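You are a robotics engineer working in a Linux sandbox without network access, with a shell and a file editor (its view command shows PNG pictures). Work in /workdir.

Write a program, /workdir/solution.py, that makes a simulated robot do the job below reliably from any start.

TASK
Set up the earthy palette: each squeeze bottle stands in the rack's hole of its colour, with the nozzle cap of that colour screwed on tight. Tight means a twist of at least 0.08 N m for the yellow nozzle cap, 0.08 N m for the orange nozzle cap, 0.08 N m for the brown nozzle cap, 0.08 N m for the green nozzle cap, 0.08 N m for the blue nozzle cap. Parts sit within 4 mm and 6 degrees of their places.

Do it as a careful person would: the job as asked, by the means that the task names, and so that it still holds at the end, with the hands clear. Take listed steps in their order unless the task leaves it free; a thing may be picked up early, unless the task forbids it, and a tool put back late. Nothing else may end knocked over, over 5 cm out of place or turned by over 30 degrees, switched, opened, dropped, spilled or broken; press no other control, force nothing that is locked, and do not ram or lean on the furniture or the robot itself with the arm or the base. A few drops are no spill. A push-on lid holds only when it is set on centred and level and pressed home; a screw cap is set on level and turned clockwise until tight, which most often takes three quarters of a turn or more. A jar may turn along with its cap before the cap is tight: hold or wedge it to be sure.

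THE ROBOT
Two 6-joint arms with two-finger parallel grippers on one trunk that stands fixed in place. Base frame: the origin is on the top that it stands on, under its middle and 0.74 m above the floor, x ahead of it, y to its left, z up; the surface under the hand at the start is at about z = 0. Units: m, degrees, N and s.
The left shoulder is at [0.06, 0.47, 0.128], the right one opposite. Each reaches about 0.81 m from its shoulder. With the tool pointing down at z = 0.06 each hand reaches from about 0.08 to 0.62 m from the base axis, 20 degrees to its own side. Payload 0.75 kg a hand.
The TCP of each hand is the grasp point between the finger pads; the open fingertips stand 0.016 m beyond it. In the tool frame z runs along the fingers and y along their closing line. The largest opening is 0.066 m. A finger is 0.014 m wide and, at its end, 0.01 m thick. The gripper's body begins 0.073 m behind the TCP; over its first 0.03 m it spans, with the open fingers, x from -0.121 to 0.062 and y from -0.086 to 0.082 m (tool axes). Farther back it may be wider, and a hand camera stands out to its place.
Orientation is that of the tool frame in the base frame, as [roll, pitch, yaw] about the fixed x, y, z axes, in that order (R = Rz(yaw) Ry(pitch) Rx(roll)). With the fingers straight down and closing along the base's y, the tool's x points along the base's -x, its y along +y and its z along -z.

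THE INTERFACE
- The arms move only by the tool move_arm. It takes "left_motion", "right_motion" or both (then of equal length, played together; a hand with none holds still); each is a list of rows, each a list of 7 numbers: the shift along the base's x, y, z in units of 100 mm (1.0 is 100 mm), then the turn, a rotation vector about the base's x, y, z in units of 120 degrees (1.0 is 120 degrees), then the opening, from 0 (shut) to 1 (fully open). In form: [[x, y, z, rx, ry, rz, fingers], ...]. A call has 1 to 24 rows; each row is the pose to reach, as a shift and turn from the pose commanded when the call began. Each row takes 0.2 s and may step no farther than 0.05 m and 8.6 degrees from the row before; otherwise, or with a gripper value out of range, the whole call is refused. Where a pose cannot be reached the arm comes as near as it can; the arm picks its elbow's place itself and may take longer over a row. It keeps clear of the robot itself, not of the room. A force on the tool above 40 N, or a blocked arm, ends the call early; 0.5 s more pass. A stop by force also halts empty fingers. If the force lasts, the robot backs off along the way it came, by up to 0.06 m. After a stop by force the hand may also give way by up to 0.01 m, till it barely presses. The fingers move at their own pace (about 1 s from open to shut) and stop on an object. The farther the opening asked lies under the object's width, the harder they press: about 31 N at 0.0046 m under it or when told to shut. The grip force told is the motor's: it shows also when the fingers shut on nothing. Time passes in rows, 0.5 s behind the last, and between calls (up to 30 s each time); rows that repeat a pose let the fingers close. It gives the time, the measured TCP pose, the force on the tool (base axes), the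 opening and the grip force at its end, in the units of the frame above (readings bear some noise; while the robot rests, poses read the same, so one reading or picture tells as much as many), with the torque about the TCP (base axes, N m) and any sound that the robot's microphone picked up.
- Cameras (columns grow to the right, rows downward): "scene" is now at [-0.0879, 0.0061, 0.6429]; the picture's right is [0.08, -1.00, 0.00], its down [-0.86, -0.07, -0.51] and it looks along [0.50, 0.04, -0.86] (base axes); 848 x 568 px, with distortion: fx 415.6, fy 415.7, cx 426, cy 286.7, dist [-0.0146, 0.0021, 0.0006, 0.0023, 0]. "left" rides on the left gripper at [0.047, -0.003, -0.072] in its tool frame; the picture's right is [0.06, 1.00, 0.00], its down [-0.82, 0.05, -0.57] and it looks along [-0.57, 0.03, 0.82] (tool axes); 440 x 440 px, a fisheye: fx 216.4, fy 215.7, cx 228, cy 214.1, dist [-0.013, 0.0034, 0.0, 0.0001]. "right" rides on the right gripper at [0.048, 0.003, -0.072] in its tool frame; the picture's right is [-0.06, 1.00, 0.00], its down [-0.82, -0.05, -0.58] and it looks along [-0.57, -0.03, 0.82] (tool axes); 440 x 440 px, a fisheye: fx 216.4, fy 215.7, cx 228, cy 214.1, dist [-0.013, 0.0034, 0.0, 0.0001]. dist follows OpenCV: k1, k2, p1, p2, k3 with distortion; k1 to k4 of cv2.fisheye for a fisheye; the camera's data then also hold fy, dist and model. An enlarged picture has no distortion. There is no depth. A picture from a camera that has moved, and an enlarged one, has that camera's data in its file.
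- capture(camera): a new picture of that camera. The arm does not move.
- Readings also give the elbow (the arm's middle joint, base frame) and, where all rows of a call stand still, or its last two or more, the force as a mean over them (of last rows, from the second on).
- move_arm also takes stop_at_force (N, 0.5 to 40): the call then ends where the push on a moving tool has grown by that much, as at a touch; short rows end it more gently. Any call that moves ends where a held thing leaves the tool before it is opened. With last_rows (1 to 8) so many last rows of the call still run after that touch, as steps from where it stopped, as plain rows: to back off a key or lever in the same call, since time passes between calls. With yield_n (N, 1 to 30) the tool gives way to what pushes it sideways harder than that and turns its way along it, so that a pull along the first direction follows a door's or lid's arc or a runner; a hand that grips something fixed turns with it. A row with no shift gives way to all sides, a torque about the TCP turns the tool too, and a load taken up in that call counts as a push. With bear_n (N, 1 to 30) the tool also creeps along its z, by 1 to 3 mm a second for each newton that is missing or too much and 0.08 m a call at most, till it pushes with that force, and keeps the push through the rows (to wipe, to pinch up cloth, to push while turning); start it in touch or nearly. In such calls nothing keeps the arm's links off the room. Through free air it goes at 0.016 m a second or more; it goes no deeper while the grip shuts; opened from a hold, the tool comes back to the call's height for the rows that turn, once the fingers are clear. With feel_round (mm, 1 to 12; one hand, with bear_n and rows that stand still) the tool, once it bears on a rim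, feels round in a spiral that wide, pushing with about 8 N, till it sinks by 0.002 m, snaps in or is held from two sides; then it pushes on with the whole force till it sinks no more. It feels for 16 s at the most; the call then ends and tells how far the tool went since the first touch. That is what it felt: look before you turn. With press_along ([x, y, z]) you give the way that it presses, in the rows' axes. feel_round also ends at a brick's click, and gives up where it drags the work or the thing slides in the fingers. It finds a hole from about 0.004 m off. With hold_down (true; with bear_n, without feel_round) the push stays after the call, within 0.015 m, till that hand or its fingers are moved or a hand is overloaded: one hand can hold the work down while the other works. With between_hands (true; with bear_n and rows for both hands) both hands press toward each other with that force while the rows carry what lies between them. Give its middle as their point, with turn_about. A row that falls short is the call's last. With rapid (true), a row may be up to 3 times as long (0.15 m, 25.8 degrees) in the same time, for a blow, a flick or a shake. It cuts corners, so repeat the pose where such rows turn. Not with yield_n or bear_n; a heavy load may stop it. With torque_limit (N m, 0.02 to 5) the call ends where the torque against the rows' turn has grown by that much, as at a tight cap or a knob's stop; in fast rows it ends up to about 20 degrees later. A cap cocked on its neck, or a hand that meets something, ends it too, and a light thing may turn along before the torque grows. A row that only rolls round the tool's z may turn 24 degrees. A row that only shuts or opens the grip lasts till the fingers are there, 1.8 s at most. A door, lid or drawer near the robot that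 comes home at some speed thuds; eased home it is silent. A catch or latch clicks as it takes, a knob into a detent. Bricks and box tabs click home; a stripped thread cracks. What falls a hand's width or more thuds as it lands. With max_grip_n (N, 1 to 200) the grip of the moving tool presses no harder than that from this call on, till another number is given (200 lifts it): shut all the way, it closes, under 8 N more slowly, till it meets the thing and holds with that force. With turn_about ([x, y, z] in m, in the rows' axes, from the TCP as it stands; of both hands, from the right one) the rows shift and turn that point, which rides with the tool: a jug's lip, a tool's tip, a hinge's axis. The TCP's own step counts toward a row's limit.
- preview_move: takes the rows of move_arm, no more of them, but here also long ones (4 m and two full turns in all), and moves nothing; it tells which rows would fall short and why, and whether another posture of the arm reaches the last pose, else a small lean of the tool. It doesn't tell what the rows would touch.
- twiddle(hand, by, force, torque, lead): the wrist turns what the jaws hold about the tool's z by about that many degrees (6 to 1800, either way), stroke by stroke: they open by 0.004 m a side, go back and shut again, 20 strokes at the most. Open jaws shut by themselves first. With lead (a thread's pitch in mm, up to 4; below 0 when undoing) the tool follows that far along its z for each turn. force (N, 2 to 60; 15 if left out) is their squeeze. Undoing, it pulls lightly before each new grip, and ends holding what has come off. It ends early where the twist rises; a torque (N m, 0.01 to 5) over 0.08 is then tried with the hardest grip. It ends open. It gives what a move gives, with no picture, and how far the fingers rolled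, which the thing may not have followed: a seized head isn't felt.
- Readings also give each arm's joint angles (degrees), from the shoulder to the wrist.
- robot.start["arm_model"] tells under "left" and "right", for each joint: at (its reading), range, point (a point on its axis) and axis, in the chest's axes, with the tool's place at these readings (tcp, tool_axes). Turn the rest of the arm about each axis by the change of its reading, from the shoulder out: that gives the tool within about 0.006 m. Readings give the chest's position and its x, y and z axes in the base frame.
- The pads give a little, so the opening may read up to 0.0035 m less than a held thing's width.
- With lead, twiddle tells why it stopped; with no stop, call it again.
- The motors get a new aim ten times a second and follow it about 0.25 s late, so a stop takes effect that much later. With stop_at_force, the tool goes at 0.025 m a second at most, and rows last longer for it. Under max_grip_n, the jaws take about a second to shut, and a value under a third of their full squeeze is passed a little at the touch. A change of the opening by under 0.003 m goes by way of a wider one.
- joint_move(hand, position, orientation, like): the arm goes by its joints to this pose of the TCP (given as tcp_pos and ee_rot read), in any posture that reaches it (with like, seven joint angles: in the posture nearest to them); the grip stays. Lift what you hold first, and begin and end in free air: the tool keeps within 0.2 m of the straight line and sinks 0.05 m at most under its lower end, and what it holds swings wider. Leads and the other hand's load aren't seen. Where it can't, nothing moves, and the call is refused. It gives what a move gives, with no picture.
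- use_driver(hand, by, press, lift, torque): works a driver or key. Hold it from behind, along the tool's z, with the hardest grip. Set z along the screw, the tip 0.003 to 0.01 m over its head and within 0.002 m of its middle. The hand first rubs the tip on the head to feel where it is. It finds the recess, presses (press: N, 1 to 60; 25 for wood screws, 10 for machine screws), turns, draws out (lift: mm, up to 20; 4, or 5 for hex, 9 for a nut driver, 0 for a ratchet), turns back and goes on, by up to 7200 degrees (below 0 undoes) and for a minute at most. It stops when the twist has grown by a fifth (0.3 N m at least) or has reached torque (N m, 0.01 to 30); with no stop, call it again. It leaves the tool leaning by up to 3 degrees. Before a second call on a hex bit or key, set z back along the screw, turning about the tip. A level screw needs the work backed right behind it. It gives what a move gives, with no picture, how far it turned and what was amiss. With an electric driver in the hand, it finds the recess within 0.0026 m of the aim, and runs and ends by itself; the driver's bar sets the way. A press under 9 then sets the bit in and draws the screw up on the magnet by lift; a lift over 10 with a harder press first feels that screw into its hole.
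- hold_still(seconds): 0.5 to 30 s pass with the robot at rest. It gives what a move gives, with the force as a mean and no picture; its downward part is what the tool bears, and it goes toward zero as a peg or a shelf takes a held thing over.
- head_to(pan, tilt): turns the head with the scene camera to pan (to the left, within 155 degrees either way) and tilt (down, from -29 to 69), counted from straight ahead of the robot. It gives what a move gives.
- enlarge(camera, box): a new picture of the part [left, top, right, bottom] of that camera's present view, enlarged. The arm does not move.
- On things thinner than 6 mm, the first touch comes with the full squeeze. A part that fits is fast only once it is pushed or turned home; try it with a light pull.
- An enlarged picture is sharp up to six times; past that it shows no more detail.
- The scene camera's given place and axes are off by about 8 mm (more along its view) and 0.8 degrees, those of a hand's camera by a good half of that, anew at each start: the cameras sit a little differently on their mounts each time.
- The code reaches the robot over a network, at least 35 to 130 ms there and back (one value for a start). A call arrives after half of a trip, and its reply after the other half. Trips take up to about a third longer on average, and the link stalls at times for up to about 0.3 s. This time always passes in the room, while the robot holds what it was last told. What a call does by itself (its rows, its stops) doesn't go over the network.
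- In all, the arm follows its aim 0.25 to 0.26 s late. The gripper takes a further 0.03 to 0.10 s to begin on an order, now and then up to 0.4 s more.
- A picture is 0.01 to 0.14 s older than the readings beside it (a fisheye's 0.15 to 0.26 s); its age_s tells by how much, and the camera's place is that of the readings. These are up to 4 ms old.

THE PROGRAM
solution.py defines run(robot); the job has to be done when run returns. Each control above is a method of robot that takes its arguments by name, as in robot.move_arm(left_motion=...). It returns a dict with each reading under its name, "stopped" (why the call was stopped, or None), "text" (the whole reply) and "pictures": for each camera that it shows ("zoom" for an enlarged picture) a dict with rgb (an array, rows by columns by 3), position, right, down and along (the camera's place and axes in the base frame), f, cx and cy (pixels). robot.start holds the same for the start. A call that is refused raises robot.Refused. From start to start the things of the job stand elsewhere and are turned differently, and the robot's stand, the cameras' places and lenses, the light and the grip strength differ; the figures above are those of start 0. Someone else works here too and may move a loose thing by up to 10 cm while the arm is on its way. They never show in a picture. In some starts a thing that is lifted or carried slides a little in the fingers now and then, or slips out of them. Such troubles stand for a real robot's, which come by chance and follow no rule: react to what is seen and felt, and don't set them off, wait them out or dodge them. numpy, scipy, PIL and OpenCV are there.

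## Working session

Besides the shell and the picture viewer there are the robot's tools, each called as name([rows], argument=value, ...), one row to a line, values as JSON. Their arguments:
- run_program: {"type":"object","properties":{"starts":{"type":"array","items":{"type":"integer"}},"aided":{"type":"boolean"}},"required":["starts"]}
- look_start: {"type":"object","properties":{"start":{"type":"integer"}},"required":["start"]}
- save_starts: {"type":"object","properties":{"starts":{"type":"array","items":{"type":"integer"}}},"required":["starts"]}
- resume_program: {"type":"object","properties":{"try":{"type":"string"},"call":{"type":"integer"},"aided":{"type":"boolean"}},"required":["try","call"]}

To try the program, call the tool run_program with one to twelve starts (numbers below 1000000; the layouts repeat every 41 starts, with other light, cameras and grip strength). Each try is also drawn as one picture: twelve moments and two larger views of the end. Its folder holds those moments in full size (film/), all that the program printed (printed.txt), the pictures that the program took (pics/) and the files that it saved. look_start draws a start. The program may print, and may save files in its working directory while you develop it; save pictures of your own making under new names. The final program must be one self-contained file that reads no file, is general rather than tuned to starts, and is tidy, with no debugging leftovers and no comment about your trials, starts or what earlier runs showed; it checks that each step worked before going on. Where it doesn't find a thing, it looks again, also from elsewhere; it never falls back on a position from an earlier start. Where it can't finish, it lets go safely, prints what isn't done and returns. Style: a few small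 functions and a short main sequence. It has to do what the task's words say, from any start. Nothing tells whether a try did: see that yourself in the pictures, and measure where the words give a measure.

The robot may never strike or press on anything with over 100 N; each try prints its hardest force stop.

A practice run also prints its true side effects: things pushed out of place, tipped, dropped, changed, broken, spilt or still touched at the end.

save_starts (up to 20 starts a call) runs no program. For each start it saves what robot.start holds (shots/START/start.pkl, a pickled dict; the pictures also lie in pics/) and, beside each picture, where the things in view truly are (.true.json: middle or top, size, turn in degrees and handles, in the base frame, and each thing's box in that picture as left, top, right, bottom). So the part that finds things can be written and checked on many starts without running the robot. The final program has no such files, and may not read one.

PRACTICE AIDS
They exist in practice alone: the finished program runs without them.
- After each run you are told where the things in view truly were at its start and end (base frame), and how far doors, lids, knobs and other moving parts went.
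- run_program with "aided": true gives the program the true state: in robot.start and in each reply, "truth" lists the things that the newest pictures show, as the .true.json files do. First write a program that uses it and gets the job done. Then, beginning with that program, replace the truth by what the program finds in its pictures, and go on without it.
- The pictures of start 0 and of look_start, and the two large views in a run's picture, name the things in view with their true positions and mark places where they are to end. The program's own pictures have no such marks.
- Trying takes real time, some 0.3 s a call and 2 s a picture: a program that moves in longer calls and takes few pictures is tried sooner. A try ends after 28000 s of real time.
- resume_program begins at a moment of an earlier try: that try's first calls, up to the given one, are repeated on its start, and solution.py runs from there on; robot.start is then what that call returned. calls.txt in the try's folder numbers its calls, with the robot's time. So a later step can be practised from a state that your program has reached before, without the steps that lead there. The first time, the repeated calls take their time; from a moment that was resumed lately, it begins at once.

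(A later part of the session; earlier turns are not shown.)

```bash
cd /workdir/dev; cat p1*.py p7*.py
```

```text
"""Set up the earthy palette: every bottle into its hole, then every cap screwed on tight.

Lengths are in metres, angles in degrees. A pose is a 4x4 matrix in the base frame; most
functions take stacks of them. A bottle's or cap's pose has its origin at the foot, z along the axis.
"""
import time
from collections import namedtuple
from contextlib import suppress
from functools import cached_property
from itertools import cycle

import cv2
import numpy as np
from numpy.linalg import inv, norm
from scipy.optimize import least_squares, linear_sum_assignment
from scipy.spatial.distance import cdist
from scipy.spatial.transform import Rotation

X, Y, Z = range(3)
UP = np.array([0.0, 0.0, 1.0])

COLOURS = ("yellow", "orange", "brown", "green", "blue")

# profile: corners as (height, radius); bore: the rim of the opening; painted: how many corners bear the colour;
# pinch: the height at which it is held; overlap: how far it slips into or over its place;
# rests: the leans at which it stays put, the steadiest last.
Shape = namedtuple("Shape", "name profile bore painted radius length pinch overlap rests")
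BOTTLE = Shape("bottle", ((0, 0.017), (0.0025, 0.0199), (0.0733, 0.0199), (0.0869, 0.0102), (0.1021, 0.0102)),
               (0.1021, 0.0085), 4, 0.02, 0.102, 0.056, 0.026, (0, 90))
CAP = Shape("cap", ((0, 0.0142), (0.016, 0.0142), (0.017, 0.0126), (0.017, 0.007), (0.0455, 0.0018)),
            (0, 0.011), 5, 0.014, 0.046, 0.012, 0.008, (0, 90, 113))
Thing = namedtuple("Thing", "colour shape")

TABLE = np.array([1.25, 0.7])  # it has walls behind it and on its right
BOARD = np.array([0.74, 0.31, 0.014])
RACK = np.array([0.33, 0.082, 0.034])
LEAFLET, LEAFLET_LEAN = np.array([0.42, 0.3]), 28
HOLES_X, HOLE_Y, HOLE_RADIUS = 0.064 * np.arange(-2, 3), 0.007, 0.0207
LABEL, LABEL_Y = np.array([0.046, 0.018]), -0.029


class Setback(Exception):
    """A step did not work out; the scene has to be looked at anew."""


# ---------------------------------------------------------------- geometry

def shift(x=0.0, y=0.0, z=0.0):
    offset = np.stack(np.broadcast_arrays(x, y, z), -1)
    pose = np.zeros(offset.shape[:-1] + (4, 4)) + np.eye(4)
    pose[..., :3, 3] = offset
    return pose


def turn(axis, angle):
    i, j, angle = (axis + 1) % 3, (axis + 2) % 3, np.radians(angle)
    pose = np.zeros(angle.shape + (4, 4)) + np.eye(4)
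    pose[..., i, i] = pose[..., j, j] = np.cos(angle)
    pose[..., j, i], pose[..., i, j] = np.sin(angle), -np.sin(angle)
    return pose


def nudge(step):
    """The pose made of a shift and a rotation vector."""
    pose = shift(*step[:3])
    pose[:3, :3] = Rotation.from_rotvec(step[3:], degrees=True).as_matrix()
    return pose


def step_between(start, end):
    """Shift and rotation vector, in base axes, that lead from one pose to another."""
    rotation = Rotation.from_matrix(end[..., :3, :3] @ start[..., :3, :3].swapaxes(-1, -2))
    return np.concatenate([place(end) - place(start), rotation.as_rotvec(degrees=True)], -1)


def place(pose):
    return pose[..., :3, 3]


def carry(pose, points):
    return points @ pose[..., :3, :3].swapaxes(-1, -2) + pose[..., None, :3, 3]


def unit(vectors):
    return vectors / (norm(vectors, axis=-1, keepdims=True) + 1e-12)


def heading(vector):
    return np.degrees(np.arctan2(vector[..., 1], vector[..., 0]))


def tilt_of(pose):
    return np.degrees(np.arccos(np.clip(pose[..., 2, 2], -1, 1)))


def grid(*ranges):
    """Every combination of the values, as one flat array for each range."""
    return [values.ravel() for values in np.meshgrid(*ranges, indexing="ij")]


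# ---------------------------------------------------------------- kinematics

SIDES = {"left": 1, "right": -1}
UPPER_ARM, FOREARM, HAND, REACH = np.array([0.06, 0.0, 0.3]), 0.3, 0.1997, 0.596
PINCH, FINGERTIP = 0.008, 0.016  # beyond the TCP
# Joints: waist, shoulder, elbow, forearm roll, wrist pitch, wrist twist.
LIMITS = np.array([[-130, -70, 31, -140, 15, -168], [130, 65, 170, 140, 120, 168]])


def shoulder_of(side):
    return np.array([0.06, 0.47 * SIDES[side], 0.128])


def links(side, joints):
    """Poses of the upper arm, the forearm and the tool."""
    waist, shoulder, elbow, roll, pitch, twist = np.moveaxis(joints, -1, 0)
    upper = shift(*shoulder_of(side)) @ turn(Z, waist) @ turn(Y, shoulder)
    fore = upper @ shift(*UPPER_ARM) @ turn(Y, elbow - 90)
    wrist = fore @ shift(FOREARM) @ turn(X, roll) @ turn(Y, pitch) @ turn(X, twist)
    return upper, fore, wrist @ turn(Y, 90) @ shift(z=HAND)


def tool_at(side, joints):
    return links(side, joints)[2]


def joints_for(side, tool):
    """Joint angles for a tool pose; NaN where it is out of reach."""
    wrist = place(tool @ shift(z=-HAND)) - shoulder_of(side)
    reach, upper, kink = norm(wrist, axis=-1), norm(UPPER_ARM), np.arctan2(UPPER_ARM[0], UPPER_ARM[2])
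    with np.errstate(invalid="ignore"):
        opening = np.arccos((upper ** 2 + reach ** 2 - FOREARM ** 2) / (2 * upper * reach))
        shoulder = np.degrees(np.arccos(wrist[..., 2] / reach) - opening - kink)
        elbow = np.degrees(np.arccos((reach ** 2 - upper ** 2 - FOREARM ** 2) / (2 * upper * FOREARM)) + kink)
        rest = turn(Y, 90 - shoulder - elbow) @ turn(Z, -heading(wrist)) @ tool @ turn(Y, -90)
        hand = np.degrees([np.arctan2(rest[..., 1, 0], -rest[..., 2, 0]), np.arccos(rest[..., 0, 0]),
                           np.arctan2(rest[..., 0, 1], rest[..., 0, 2])])
    return np.stack([heading(wrist), shoulder, elbow, *hand], -1)


def friction(side, joints):
    """How far each joint trails its command; the shoulder's share grows with the lever of the arm's weight."""
    lever = norm((place(tool_at(side, joints) @ shift(z=-0.1)) - shoulder_of(side))[:2])
    return np.array([0.13, 0.3 + 1.8 * lever, 0.43, 0.16, 0.22, 0.17])


def allowed(joints):
    return ((joints >= LIMITS[0]) & (joints <= LIMITS[1])).all(-1)


def within_reach(side, tool):
    """The pose leaned about the TCP, if need be, until the arm reaches it."""
    out, back = place(tool) - shoulder_of(side), -tool[..., :3, 2]
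    far, axis = norm(out, axis=-1), unit(np.cross(out, back))
    least = np.arccos(np.clip((REACH ** 2 - far ** 2 - HAND ** 2) / (2 * far * HAND), -1, 1))
    given = np.arccos(np.clip((unit(out) * back).sum(-1), -1, 1))
    lean = Rotation.from_rotvec((axis * np.maximum(least - given, 0)[..., None]).reshape(-1, 3)).as_matrix()
    leaned = tool.copy()
    leaned[..., :3, :3] = lean.reshape(far.shape + (3, 3)) @ tool[..., :3, :3]
    return leaned


def hand_pose(point, yaw, tilt=0.0):
    """The tool pinching at a point with its closing line level, leaning about that line."""
    return shift(*np.moveaxis(point, -1, 0)) @ turn(Z, yaw) @ turn(Y, np.add(tilt, 180)) @ shift(z=-PINCH)


def above(tool, height):
    """The tool drawn back upwards, square to its closing line."""
    way = unit(UP - tool[..., 2:3, 1] * tool[..., :3, 1]) * np.expand_dims(height, -1)
    return shift(*np.moveaxis(way, -1, 0)) @ tool


def hand_balls(width):
    """The hand as balls (x, y, z, radius) in the tool frame."""
    balls = [(-0.088, 0, -0.113, 0.038), (-0.05, 0, -0.125, 0.025), (0.05, 0, -0.081, 0.018),
             (0, 0, -0.145, 0.04), (0, 0, -0.2, 0.045)]
    balls += [(x, y, -0.092, 0.026) for x in (-0.018, 0.012) for y in np.linspace(-0.064, 0.064, 5)]
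    for z, half, radius in ((14, 7, 2), (9, 9, 3), (2, 12, 4.5), (-8, 15, 7), (-22, 20, 10), (-40, 26, 13), (-58, 30, 14)):
        balls += [(x * (half - radius) / 1000, y * (width / 2 + radius / 1000), z / 1000, radius / 1000)
                  for x in (-1, 1) for y in (-1, 1)]
    return np.array(balls)


def thing_balls(shape):
    heights = np.arange(0.7 * shape.radius, shape.length, 0.009)
    return np.c_[np.outer(heights, UP), np.interp(heights, *np.transpose(shape.profile))]


def moved_balls(pose, balls):
    centres = carry(pose, balls[:, :3])
    return np.concatenate([centres, np.broadcast_to(balls[:, 3:], centres.shape[:-1] + (1,))], -1)


FINGERS = slice(15, None)
UPPER_BALLS = np.array([(0, 0, z, 0.04) for z in (0.18, 0.24, 0.3)] + [(*UPPER_ARM, 0.06)])
FORE_BALLS = np.array([(x, 0, 0, 0.05) for x in np.arange(0.05, FOREARM, 0.05)])


def arm_balls(side, joints, hand):
    return np.concatenate([moved_balls(*pair) for pair in zip(links(side, joints), (UPPER_BALLS, FORE_BALLS, hand))], -2)


# ---------------------------------------------------------------- planning

HOVER = 0.07
ANGLES = np.arange(-150, 151, 10)  # between the fingers and the axis of what they hold
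Grasps = namedtuple("Grasps", "cost tool opening")  # arrays over arms and ANGLES
Move = namedtuple("Move", "cost thing arm grasp release target final")


def clearance(cell, arm, joints, hand, things=None):
    """For each posture, the least gap to all else.

    Everything but the fingers counts as 12 mm thicker. Heights over table and board are known so well
    that they count fourfold.
    """
    balls = arm_balls(arm.side, joints, hand)
    upper, first = len(UPPER_BALLS), len(UPPER_BALLS) + len(FORE_BALLS)
    centres, radii = balls[..., :3], balls[..., 3] + 0.012 * (np.arange(balls.shape[1]) < first + FINGERS.start)
    others = np.vstack([cell.robot_balls(arm), cell.thing_balls() if things is None else things])
    gaps = np.array([(cdist(row, others[:, :3]) - others[:, 3]).min(1) for row in centres])
    gaps = np.min([gaps] + [box_gap(box, centres) for box in cell.boxes()], 0)
    own = norm(centres[:, first:, None] - centres[:, None, :upper], axis=-1) - radii[:, None, :upper]
    gaps[:, first:] = np.minimum(gaps[:, first:], own.min(-1))
    height = 4 * (centres[..., 2] - radii)
    return np.min([gaps - radii, height, np.maximum(height - 4 * BOARD[2], cell.board_gap(centres) - radii)], 0).min(1)


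def gap_at(cell, arm, tool, things=None):
    """The clearance of the hand, as open as it is, at one pose; far below zero if that is out of reach."""
    joints = joints_for(arm.side, tool)
    return clearance(cell, arm, joints[None], hand_balls(arm.width), things)[0] if np.isfinite(joints).all() else -1.0


def hand_and_load(arm):
    hand = hand_balls(max(arm.width, arm.opening))
    return np.vstack([hand, moved_balls(arm.hold, thing_balls(arm.held.shape))]) if arm.held else hand


def detours(side, joints):
    """A posture, and others with the tool raised and drawn in or pushed out."""
    tool = tool_at(side, joints)
    lift, out = grid((0.03, 0.08, 0.14), (0, -0.07, 0.07, 0.14))
    offsets = np.outer(lift, UP) + np.outer(out, turn(Z, joints[0])[:3, 0])
    others = np.clip(joints_for(side, within_reach(side, shift(*offsets.T) @ tool)), *LIMITS)
    return np.vstack([joints, others[np.abs(others - joints).max(1) < 70]])


def find_route(cell, arm, start, goal, hand):
    """The shortest way between postures that keeps well clear, else the clearest; None if all of them touch."""
    routes = [np.array([start, one, two, goal]) for one in detours(arm.side, start) for two in detours(arm.side, goal)]
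    routes.sort(key=lambda route: norm(np.diff(route, axis=0)[:, :3], axis=1).sum())
    best, least = None, -0.02
    for route in routes:
        path = filled(route, 2.5)
        gaps = clearance(cell, arm, path, hand)
        gone = np.r_[0, np.cumsum(norm(np.diff(place(tool_at(arm.side, path)), axis=0), axis=1))]
        spare = (gaps - np.minimum(np.minimum(gaps[0] + 0.1 * gone, gaps[-1] + 0.1 * (gone[-1] - gone)), 0.025)).min()
        if spare > least and gaps.min() > min(gaps[0], gaps[-1], 0.005) - 0.003:
            best, least = route, spare
        if least > -0.002:
            break
    return best


def travel(cell, arm, goal):
    route = find_route(cell, arm, arm.joints, goal, hand_and_load(arm)) if np.isfinite(goal).all() else None
    if route is None:
        raise Setback(f"there is no free way for the {arm.side} arm")
    arm.follow(route[1:], 0.7, 1.0)


def park(cell, arm):
    if np.abs(arm.joints - parked(arm.side)).max() > 6:
        travel(cell, arm, parked(arm.side))


def strain(joints):
    """A cost for postures near the ends of the joints' ranges, above all for a stretched elbow."""
    stretch = np.maximum(52 - joints[..., 2], 0) / 6
    return (((joints - LIMITS.mean(0)) / (LIMITS[1] - LIMITS.mean(0))) ** 4).sum(-1) + stretch ** 2


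def rate_grasps(cell, thing, pose, angles=ANGLES, pitch=12, ahead=False):
    """For each arm and angle, the best way to have a thing between the fingers at a pose and to come from above."""
    shape = thing.shape
    things = np.vstack([cell.thing_balls(thing, ahead), moved_balls(pose, thing_balls(shape))])
    size = (len(cell.arms), len(ANGLES))
    grasps = Grasps(np.full(size, np.inf), np.zeros(size + (4, 4)), np.zeros(size))
    angle, spin = grid(angles, np.arange(0, 360, pitch))
    tools = pose @ hand_pose(shape.pinch * UP, spin, angle)
    tilts, slopes = 180 - tilt_of(tools), np.abs(tools[:, 2, 1])
    for index, arm in enumerate(cell.arms):
        joints = joints_for(arm.side, within_reach(arm.side, above(tools, HOVER * np.linspace(0, 1, 3)[:, None])))
        usable = allowed(joints).all(0) & allowed(joints_for(arm.side, above(tools, shape.overlap + 0.005)))
        usable &= (slopes < 0.45) & (tilts < 65)
        for opening in (2 * shape.radius + 0.024, 2 * shape.radius + 0.01) if usable.any() else ():
            gaps = clearance(cell, arm, joints[:, usable].reshape(-1, 6), hand_balls(opening), things).reshape(3, -1).min(0)
            costs = 1 + (np.maximum(0.011 - gaps, 0) / 0.004) ** 2 + (tilts[usable] / 45) ** 2 + 3 * slopes[usable]
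            costs += strain(joints[:, usable]).max(0) + 3 * cell.near_mishaps(joints[1, usable])
            for which, gap, cost in zip(np.flatnonzero(usable), gaps, costs):
                slot = index, np.searchsorted(ANGLES, angle[which])
                if gap > -0.003 and cost < grasps.cost[slot]:
                    grasps.cost[slot], grasps.tool[slot], grasps.opening[slot] = cost, tools[which], opening
            usable[usable] = gaps < 0.005
            if not usable.any():
                break
    return grasps


def tipping_back(grasps):
    """The grasps for setting down a cap, which may lean by 20 degrees: it drops back on to its foot."""
    steps = np.arange(3)[:, None]
    sources = np.arange(len(ANGLES)) - np.sign(ANGLES) * np.minimum(steps, np.abs(ANGLES) // 10)
    costs = grasps.cost[:, sources] + 1.5 * steps
    chosen = np.arange(len(costs))[:, None], sources[costs.argmin(1), np.arange(len(ANGLES))]
    return Grasps(costs.min(1), grasps.tool[chosen], grasps.opening[chosen])


def room_at(cell, thing, points):
    """How far points are from all but a thing; the step of the board's edge needs less room than the rest."""
    balls = np.vstack([cell.robot_balls(), cell.thing_balls(thing)])
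    gaps = [(cdist(points, balls[:, :3]) - balls[:, 3]).min(1), np.abs(cell.board_gap(points)) + 0.017]
    return np.min(gaps + [box_gap(box, points) for box in cell.boxes()], 0)


def free_spots(cell, thing, room):
    """Level places, well spread, with some room round them."""
    x, y = grid(np.arange(0.1, 0.52, 0.015), np.arange(-0.42, 0.43, 0.015))
    points = np.c_[x, y, 0 * x + 0.035]
    gaps = room_at(cell, thing, points)
    usable = gaps > room + 0.025
    points[:, 2] = cell.floor_at(points)
    spots = []
    for point in points[usable][np.argsort(0.2 * np.abs(y[usable]) - np.minimum(gaps[usable], room + 0.05))]:
        if all(norm(point - spot) > 0.045 + 0.2 * abs(point[1]) for spot in spots):
            spots.append(point)
    return spots


def stops_for(cell, thing, stages):
    """A thing's place, then the poses in which it may be put down to be gripped anew on a way with so many stops.

    With one stop it is stood up. With two it may also be laid down turned round, with three even so that it may tip over.
    """
    shape, stops = thing.shape, [cell.goal(thing)]
    if stages > 0:
        stops += [resting(shape, spot, 0, 0) for spot in free_spots(cell, thing, shape.radius)]
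    if stages > 1:
        leans, pitch = (shape.rests[-1:], 45) if stages == 2 else (shape.rests[1:], 30)
        stops += [resting(shape, spot, yaw, lean) for spot in free_spots(cell, thing, shape.length / 2)
                  for yaw in range(0, 360, pitch) for lean in leans]
    return stops


def plan_move(cell, thing, stages):
    """The first move of the cheapest way to bring a thing to its place by way of so many stops; None if there is none.

    A stop at which it may tip over costs more, and so does one that it has had before.
    """
    shape, stops, holder = thing.shape, stops_for(cell, thing, stages), [arm for arm in cell.arms if arm.held == thing]
    first = holding(cell, holder[0]) if holder else rate_grasps(cell, thing, cell.loose[thing])
    if np.isinf(first.cost).all():
        return None
    takes = [rate_grasps(cell, thing, stops[0], ANGLES if shape is BOTTLE else [0])]
    takes += [rate_grasps(cell, thing, stop, pitch=30, ahead=shape is CAP) for stop in stops[1:]]
    leaves = [tipping_back(take) if shape is CAP and stop is not stops[0] and tilt_of(stop) < 1 else take
              for stop, take in zip(stops, takes)]
    take, leave = (np.array([grasps.cost for grasps in part]) for part in (takes, leaves))
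    leave[(tilt_of(np.array(stops)) > 1) & (tilt_of(np.array(stops)) < shape.rests[-1] - 1)] += 6
    for earlier in cell.stops[thing]:
        leave[np.abs(stops - earlier).max((1, 2)) < 0.02] += 4
    remaining = np.r_[0, np.full(len(stops) - 1, np.inf)]
    for _ in range(stages):
        remaining[1:] = (take[1:] + (leave + remaining[:, None, None]).min(0)).min((1, 2))
    if holder or shape is CAP and Thing(thing.colour, BOTTLE) not in cell.placed:
        remaining = np.r_[np.inf, np.minimum(remaining[1:], 100)]
    totals = first.cost + leave + remaining[:, None, None]
    stop, *slot = np.unravel_index(totals.argmin(), totals.shape)
    grasp, release = (Grasps(*(part[tuple(slot)] for part in grasps)) for grasps in (first, leaves[stop]))
    move = Move(totals.min(), thing, cell.arms[slot[0]], grasp, release, stops[stop], stop == 0)
    return move if np.isfinite(move.cost) else None


def holding(cell, arm):
    """The grasp that an arm already has, as the only one there is."""
    cost = np.full((len(cell.arms), len(ANGLES)), np.inf)
    angle = np.degrees(np.arctan2(arm.hold[0, 2], -arm.hold[2, 2]))
    cost[cell.arms.index(arm), np.abs(ANGLES - angle).argmin()] = 0
    return Grasps(cost, cost, cost)


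def hemmed_in(cell, cap):
    """Whether a loose cap would be hard to get at, and harder than now, with all bottles in the rack."""
    later = rate_grasps(cell, cap, cell.loose[cap], ahead=True).cost.min()
    return later > 8 and later > rate_grasps(cell, cap, cell.loose[cap]).cost.min() + 3


def next_move(cell, things):
    """An easy move that brings one of the things nearer to its place, with as few stops as will do; or None."""
    direct = [move for thing in things if (move := plan_move(cell, thing, 0)) and move.cost < 9]
    if direct:
        return min(direct, key=lambda move: move.cost)
    for stages, good_enough in ((1, 24), (2, 27), (3, np.inf)):
        for thing in things:
            move = plan_move(cell, thing, stages)
            if move and move.cost < good_enough:
                return move
    return None
```

```bash
cd /workdir/dev; cat p8*.py p9*.py
```

```text
# ---------------------------------------------------------------- handling

def hover_over(cell, arm, tool):
    """Go to above a tool pose and take a picture from there."""
    travel(cell, arm, joints_for(arm.side, within_reach(arm.side, above(tool, HOVER))))
    return arm.look()


def descend(arm, tool, height, tolerance):
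    """Come straight down to some height over a tool pose, correcting on the way."""
    arm.settle(above(tool, HOVER - 0.01), 0.003)
    arm.settle(above(tool, height + 0.018), 0.003)
    arm.settle(above(tool, height), tolerance)


def rise(arm):
    arm.line(above(arm.tool, HOVER), learning=0.0)


def clamp(arm, thing):
    """Shut the fingers, and check that the thing is between them."""
    arm.grip(0)
    if abs(arm.width - 2 * thing.shape.radius + 0.001) > 0.003:
        raise Setback(f"the fingers did not close on the {thing.colour} {thing.shape.name}")


def admitted(cell, arm, thing, tool):
    """The grasp, or one like it that the robot admits: rolled round the thing, slid along it, shallower or tighter."""
    pose = cell.loose[thing]
    roll, slide, back = grid((0, -6, 6, -12, 12, -18, 18), np.array([0, -0.11, 0.11]) * thing.shape.length, (0, 0.003))
    tools = pose @ shift(z=slide) @ turn(Z, roll) @ inv(pose) @ tool @ shift(z=-back)
    for opening in (arm.opening, 2 * thing.shape.radius + 0.006):
        if opening != arm.opening:
            arm.grip(opening)
        for tool, joints in zip(tools, joints_for(arm.side, above(tools, -0.002))):
            if np.isfinite(joints).all() and gap_at(cell, arm, tool, cell.thing_balls(thing)) > -0.006 and arm.admits(joints):
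                return tool
    raise Setback(f"there is no room to grip the {thing.colour} {thing.shape.name}")


def look_closely(cell, arm, thing, tool):
    """Go to above a tool pose and find the exact pose of a loose thing, which has to be about where it was."""
    view, expected = hover_over(cell, arm, tool), cell.loose[thing]
    pose = locate(cell, view, thing, middle_of(thing.shape, expected), 0.025)
    if pose is None and not still_there(view, thing, expected):
        cell.forget(thing)
        search(cell, arm, thing)
        raise Setback(f"the {thing.colour} {thing.shape.name} is no longer there")
    cell.loose[thing] = pose = expected if pose is None else pose
    change = step_between(expected, pose)
    if norm(change[:3]) > 0.015 or norm(change[3:]) > 15:
        raise Setback(f"the {thing.colour} {thing.shape.name} lies otherwise than expected")
    return pose


def pick(cell, move):
    """Grip a loose thing and lift it."""
    arm, thing, expected = move.arm, move.thing, cell.loose[move.thing]
    arm.opening = move.grasp.opening
    pose = look_closely(cell, arm, thing, move.grasp.tool)
    tool = admitted(cell, arm, thing, pose @ inv(expected) @ move.grasp.tool)
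    descend(arm, tool, 0, 0.0015)
    clamp(arm, thing)
    cell.forget(thing)
    arm.held, arm.hold = thing, inv(tool) @ pose
    rise(arm)
    check_hold(arm, arm.look())


def slipped(arm):
    return arm.held is not None and arm.width < 2 * arm.held.shape.radius - 0.005


def check_hold(arm, view):
    """Measure how the held thing sits between the fingers, where it may have slid or swung; False if that is not seen."""
    thing, tool = arm.held, arm.tool
    if slipped(arm):
        raise Setback(f"the {thing.colour} {thing.shape.name} has slipped")
    slide, swing = grid((0, -0.006, 0.006, 0.013, 0.02), (0, -6, 6, -12, 12, -20, 20, -30, 30))
    swings = tool @ shift(z=PINCH + slide) @ turn(Y, swing) @ shift(z=-PINCH) @ arm.hold
    slides = shift(z=np.array([0, -0.004, 0.004, -0.008])) @ tool @ arm.hold
    guesses = [*slides, match_colour(view, thing, swings, 0.012)[0][2]]
    fits = [fit_thing(view, thing, pose, (0.004, 0.001, 0.004, 1, 5, 1), tool) for pose in guesses]
    fit = fits[np.argmax([fit.share + bonus for fit, bonus in zip(fits, (0.07, 0.03, 0.03, 0, 0.02))])]
    if fit.share > 0.3:
        arm.hold = inv(tool) @ fit.pose
    view.in_front = np.vstack([view.in_front, moved_balls(tool @ arm.hold, thing_balls(thing.shape))])
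    return fit.share > 0.3


def aligned(cell, arm, target, planned):
    """The tool pose nearest to a planned one that brings the held thing to a target."""
    axis = np.cross((planned @ arm.hold)[:3, 2], target[:3, 2])
    tool = nudge(np.r_[0, 0, 0, unit(axis) * np.degrees(np.arcsin(norm(axis)))]) @ planned
    tool = shift(*(place(target) - place(tool @ arm.hold))) @ tool
    if gap_at(cell, arm, tool) < -0.006:
        raise Setback(f"the {arm.held.colour} {arm.held.shape.name} cannot be put down as it is held")
    return tool


def let_go(arm, opening):
    arm.grip(opening)
    arm.held = None
    rise(arm)


def set_down(cell, move):
    """Put the held thing down on a free spot."""
    arm, thing, tool = move.arm, move.thing, move.release.tool
    check_hold(arm, hover_over(cell, arm, tool))
    if thing.shape is BOTTLE:
        tool = aligned(cell, arm, move.target, tool)
    middle, lean = middle_of(thing.shape, tool @ arm.hold), tilt_of(tool @ arm.hold)
    spot = middle_of(thing.shape, move.target) * [1, 1, 0] + UP * cell.floor_at(place(move.target))
    tool = shift(*(middle_of(thing.shape, resting(thing.shape, spot, 0, lean)) - middle)) @ tool
    descend(arm, tool, 0.008, 0.002)
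    arm.line(shift(z=-0.001) @ tool, 0.15, 0.0)
    cell.loose[thing] = move.target
    cell.stops[thing].append(move.target)
    let_go(arm, move.release.opening)


def sink(arm, tool, target):
    """Lower a part from just over its place, each step only if the one before met no resistance; True if it went in."""
    overlap = arm.held.shape.overlap
    for depth in (min(overlap / 2, 0.01), overlap, overlap + 0.001):
        arm.line(shift(z=overlap - depth) @ tool, 0.2, 0.0)
        trailing = place(arm.tool)[2] - place(tool)[2] - (overlap - depth)
        if trailing > 0.0015 + overlap / 6 + depth / 20:
            check_hold(arm, arm.look())
            return place(arm.tool @ arm.hold)[2] - place(target)[2] < 0.4 * overlap
    return True


def check_rack(cell, view, thing, target):
    """Check that a thing's place in the rack is still where it was planned for."""
    track_rack(cell, view)
    if norm(place(cell.goal(thing)) - place(target)) > 0.012:
        raise Setback("the rack has been moved")


def neck_of(cell, view, thing):
    """Where a cap sits when it is slipped over its bottle's neck, as a picture shows that."""
    bottle = Thing(thing.colour, BOTTLE)
    view.block(cell.thing_balls(bottle))
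    fit = fit_thing(view, bottle, cell.goal(bottle), (0.0015, 0.0015, 0.0003, 1.5, 1.5, 1))
    if fit.share < 0.35 and not still_there(view, bottle, cell.goal(bottle)):
        cell.forget(bottle)
        raise Setback(f"the {thing.colour} bottle is not seen in its hole")
    return shift(*place(fit.pose @ shift(z=BOTTLE.length - CAP.overlap)))


def fit_in(cell, move):
    """Put the held bottle into its hole, or slip the held cap over its bottle's neck."""
    arm, thing, shape = move.arm, move.thing, move.thing.shape
    for attempt in range(4):
        view = hover_over(cell, arm, move.release.tool @ shift(-0.012))
        if not check_hold(arm, view):
            raise Setback(f"the {thing.colour} {shape.name} does not sit well in the fingers")
        check_rack(cell, view, thing, move.target)
        target = cell.goal(thing) if shape is BOTTLE else neck_of(cell, view, thing)
        arm.settle(shift(z=HOVER - 0.01) @ aligned(cell, arm, target, move.release.tool), 0.003)
        for x, y in [(0, 0), *circle(0.002 if shape is BOTTLE else 0.001, count=3)[:, :2] * (-1) ** attempt]:
            tool = shift(x, y) @ aligned(cell, arm, target, move.release.tool)
            arm.settle(shift(z=shape.overlap + 0.005) @ tool, 0.001)
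            if sink(arm, tool, target):
                cell.placed.add(thing)
                return let_go(arm, move.release.opening)
            arm.line(shift(z=shape.overlap + 0.018) @ tool, learning=0.0)
    raise Setback(f"the {thing.colour} {shape.name} did not go into its place")


# ---------------------------------------------------------------- making things easier

WALL_OPENING, LONGEST_DRAW, RAKE = 0.046, 0.04, 0.05


def plan_draw(cell):
    """For a rack that teeters on the board's edge: an arm, its grasp of a wall between two holes and the rack's new pose."""
    centre, inner = place(inv(cell.board) @ cell.rack)[:2], BOARD[:2] / 2 - LONGEST_DRAW
    way = cell.board[:2, :2] @ (np.clip(centre, -inner, inner) - centre)
    if cell.rack_drawn or cell.placed or norm(way) < LONGEST_DRAW / 2:
        return None
    goal, options = shift(*unit(way) * min(norm(way), LONGEST_DRAW)) @ levelled(cell.rack), []
    for arm in cell.arms:
        for x, yaw in zip(*grid((HOLES_X[1:] + HOLES_X[:-1]) / 2, (-90, 90))):
            grasp = hand_pose(np.array([x, HOLE_Y, -0.006]), yaw)
            joints = joints_for(arm.side, above(np.array([cell.rack, goal] * 2) @ grasp, (0, 0, HOVER, HOVER)))
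            if allowed(joints).all() and not cell.near_mishaps(joints).any():
                if clearance(cell, arm, joints, hand_balls(WALL_OPENING)[:FINGERS.start]).min() > 0:
                    options.append((strain(joints).max() + 20 * cell.overhang(cell.rack @ grasp), arm, grasp, goal))
    return min(options, key=lambda option: option[0])[1:] if options else None


def draw_rack(cell, arm, grasp, goal):
    """Draw the rack a little way on to the board, so that it does not tip over when it is filled."""
    arm.opening = WALL_OPENING
    track_rack(cell, hover_over(cell, arm, cell.rack @ grasp))
    descend(arm, cell.rack @ grasp, 0, 0.0015)
    arm.grip(0)
    if not 0.018 < arm.width < 0.038:
        raise Setback("the fingers did not close on the rack")
    if tipped(cell.rack):
        cell.holes, cell.loose = None, {}  # a level rack makes for a better calibration
    cell.rack_drawn = True
    arm.line(goal @ grasp, 0.1, 0.0)
    cell.rack = goal
    let_go(arm, WALL_OPENING)


def plan_rake(cell, thing):
    """For a thing that is hard to grip: an arm, a pose with its shut fingertips hooked over it, a way into the open."""
    pose, others, options = cell.loose[thing], cell.thing_balls(thing), []
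    if rate_grasps(cell, thing, pose).cost.min() < 8 or len(cell.stops[thing]) > 8:
        return None
    own, ways = moved_balls(pose, thing_balls(thing.shape)), circle(RAKE, count=12)[:, :3]
    touched = np.vstack([others, own - (0, 0, 0, 0.004)])
    part, back, height, yaw, tilt = grid((0, len(own) // 3, -1), (0, 0.4, 0.8, 1.4), (0, 0.5, 0.85),
                                         range(0, 360, 30), range(-45, 46, 15))
    for rank, way in enumerate(ways[np.argsort(-room_at(cell, thing, middle_of(thing.shape, pose) + ways / 2))[:3]]):
        tips = own[part, :3] + np.outer(height * own[part, 3], UP) - np.outer(back * own[part, 3] + 0.003, unit(way))
        tools = hand_pose(tips, yaw, tilt) @ shift(z=PINCH - FINGERTIP)
        for arm in cell.arms:
            joints = joints_for(arm.side, np.array([tools, above(tools, HOVER), shift(*way) @ tools]))
            usable = np.flatnonzero(allowed(joints).all(0))
            for postures, things in zip(joints, (touched, touched, others)):
                if len(usable):
                    usable = usable[clearance(cell, arm, postures[usable], hand_balls(0), things) > 0.002]
            costs = rank + 8 * height - back + (tilt / 45) ** 2 + strain(joints[0]) + 3 * cell.near_mishaps(joints[0])
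            options += [(costs[which], thing, arm, tools[which], way) for which in usable]
    return min(options, key=lambda option: option[0])[1:] if options else None


def rake(cell, thing, arm, tool, way):
    """Roll or push a thing away from what it lies against."""
    arm.opening, expected = WIDEST, cell.loose[thing]
    pose = look_closely(cell, arm, thing, tool)
    tool = shift(*(place(pose) - place(expected))) @ tool
    arm.grip(0)
    descend(arm, tool, 0.006, 0.0015)
    cell.stops[thing].append(cell.loose.pop(thing))
    for offset in (0 * way, way - 0.001 * UP):
        arm.line(shift(*offset) @ tool, 0.1, 0.0)
    rise(arm)


# ---------------------------------------------------------------- screwing on

CAP_OPENING, TIGHT = 0.042, 0.14  # the twist that is aimed at leaves a margin for the wrist's own friction


def plan_strokes(cell, cap):
    """The arm that can best turn a cap, its tool pose at the start of a stroke and the length of a stroke."""
    options, twists = [], np.arange(-160, 161, 10)
    for arm in cell.arms:
        joints = np.tile(joints_for(arm.side, hand_pose(place(cell.goal(cap)) + CAP.pinch * UP, 0)), (len(twists), 1))
        joints[:, 5] = twists
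        if allowed(joints[0]):
            free = clearance(cell, arm, joints, hand_balls(CAP_OPENING), cell.thing_balls(cap)) > 0.003
            for run in np.split(np.arange(len(twists)), np.flatnonzero(np.diff(free)) + 1):
                if free[run[0]] and len(run) > 3:
                    room, tool = np.ptp(twists[run]), tool_at(arm.side, joints[run[0]])
                    options.append((room - 30 * strain(joints[len(twists) // 2]), arm, tool, room))
    if not options:
        raise Setback(f"no hand has room to turn the {cap.colour} cap")
    return max(options, key=lambda option: option[0])[1:]


def stroke(arm, turned, room, force):
    """Turn a cap clockwise while bearing on it; gives how far it has turned in all, and whether it is tight."""
    start, twists = arm.joints, [0, 0, 0]
    try:
        arm.press(force)
        while room > 0 and np.mean(twists[-3:]) < TIGHT:
            angle = min(room, max(FULL_THREAD - 20 - turned, 20))
            arm.spin(angle)
            turned, room = turned + angle, room - angle
            twists.append(arm.twist)
    except Setback:
        arm.follow(np.r_[start[:5], arm.joints[5]], 0.2, 0.0)  # the arm may have backed off with the bottle
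        raise
    arm.press(0)
    return turned, np.mean(twists[-3:]) >= TIGHT


def tighten(cell, cap):
    """Screw a cap down; bearing on it keeps the bottle from turning along until the twist is well over what is asked."""
    (arm, tool, room), target = plan_strokes(cell, cap), cell.goal(cap)
    arm.opening = CAP_OPENING
    view = hover_over(cell, arm, tool)
    check_rack(cell, view, cap, target)
    seen = fit_in_place(cell, view, cap)
    tool = shift(*(place(seen.pose if seen.share > 0.35 else cell.goal(cap)) - place(target))[:2]) @ tool
    descend(arm, tool, 0, 0.001)
    cell.forget(cap)
    clamp(arm, cap)
    cell.placed.add(cap)
    turned = 0
    while turned < 2.5 * FULL_THREAD:
        turned, tight = stroke(arm, turned, room, np.interp(turned / FULL_THREAD, (0.5, 0.85, 1.3, 2), (15, 20, 24, 27)))
        if tight:
            cell.tight.add(cap)
            return let_go(arm, CAP_OPENING)
        arm.grip(CAP_OPENING)
        arm.spin(-room)
        arm.settle(shift(z=-THREAD * min(turned / FULL_THREAD, 1)) @ tool, 0.001)
        clamp(arm, cap)
    raise Setback(f"the {cap.colour} cap did not get tight")


# ---------------------------------------------------------------- the job

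def recover(cell):
    """After a setback: put down what hangs by its thin end, open a hand that holds nothing, and park both arms."""
    for arm in cell.arms:
        if slipped(arm):
            arm.grip(0)
            if arm.width > 0.003:
                arm.hold = arm.hold @ shift(z=arm.held.shape.pinch - arm.held.shape.length + 0.007)
                put_away(cell, arm)
            arm.held = None
        if np.abs(arm.joints - parked(arm.side)).max() > 6:
            cell.mishaps = np.vstack([cell.mishaps, arm.joints])
            if not arm.held and arm.opening == 0:
                arm.grip(min(arm.width + 0.015, WIDEST))
            if place(arm.tool)[2] < 0.2:
                rise(arm)
            park(cell, arm)
    for arm in cell.arms:
        arm.anchor()


def take_stock(cell):
    """Park the arms and bring what is known of the things up to date."""
    if cell.holes is None:
        calibrate(cell)
    for arm in cell.arms:
        park(cell, arm)
    survey(cell)
    if cell.missing() and not cell.held() and cell.sweeps < 3:
        cell.sweeps += 1
        sweep(cell)


def choose_move(cell):
    """Bottles go before caps, but for caps that the bottles would hem in; holes beyond the board's edge are filled last."""
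    if cell.held():
        return next_move(cell, cell.held())
    bottles, caps = ([thing for thing in cell.loose if thing.shape is shape] for shape in (BOTTLE, CAP))
    return (next_move(cell, [cap for cap in caps if bottles and hemmed_in(cell, cap)])
            or next_move(cell, [bottle for bottle in bottles if cell.overhang(cell.goal(bottle)) < 0.03])
            or next_move(cell, bottles)
            or next_move(cell, [cap for cap in caps if Thing(cap.colour, BOTTLE) in cell.placed]))


def next_step(cell):
    """Do the next thing that the job needs; False if there is nothing more that can be done."""
    slack = [thing for thing in THINGS if thing.shape is CAP and thing in cell.placed - cell.tight]
    if slack and not cell.held():
        tighten(cell, slack[0])
    elif draw := plan_draw(cell):
        draw_rack(cell, *draw)
    elif move := choose_move(cell):
        if not cell.held():
            pick(cell, move)
        (fit_in if move.final else set_down)(cell, move)
    elif not cell.held() and (stuck := next(filter(None, (plan_rake(cell, thing) for thing in cell.loose)), None)):
        rake(cell, *stuck)
    else:
        return False
    return True


def put_away(cell, arm):
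    """Lower what a hand is left holding until it touches what lies below, and let go."""
    if arm.held:
        tools = shift(z=-np.arange(0, 0.5, 0.002)) @ arm.tool
        load = moved_balls(tools @ arm.hold, thing_balls(arm.held.shape))
        gaps = np.minimum(load[..., 2] - cell.floor_at(load[..., :3]), box_gap(slab(cell.rack, RACK), load[..., :3]))
        with suppress(Setback):
            arm.line(tools[(gaps < load[..., 3]).any(1).argmax()], 0.15, 0.0)
        with suppress(Setback):
            let_go(arm, min(arm.width + 0.015, WIDEST))


def run(robot):
    cell, patience, upset = Cell(robot), 30, False
    for _ in range(100):
        try:
            if upset:
                recover(cell)
            upset = False
            take_stock(cell)
            if not cell.undone() or patience <= 0:
                break
            if not next_step(cell):
                patience, cell.sweeps = patience - 10, 0
        except Exception as setback:  # whatever went wrong, the hands are cleared and the scene is looked at anew
            print("Setback:", setback)
            patience, upset = patience - 1, True
    for arm in cell.arms:
        put_away(cell, arm)
    undone = ", ".join(f"{thing.colour} {thing.shape.name}" for thing in cell.undone())
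    print("Not done: " + undone if undone else "Done.")
```

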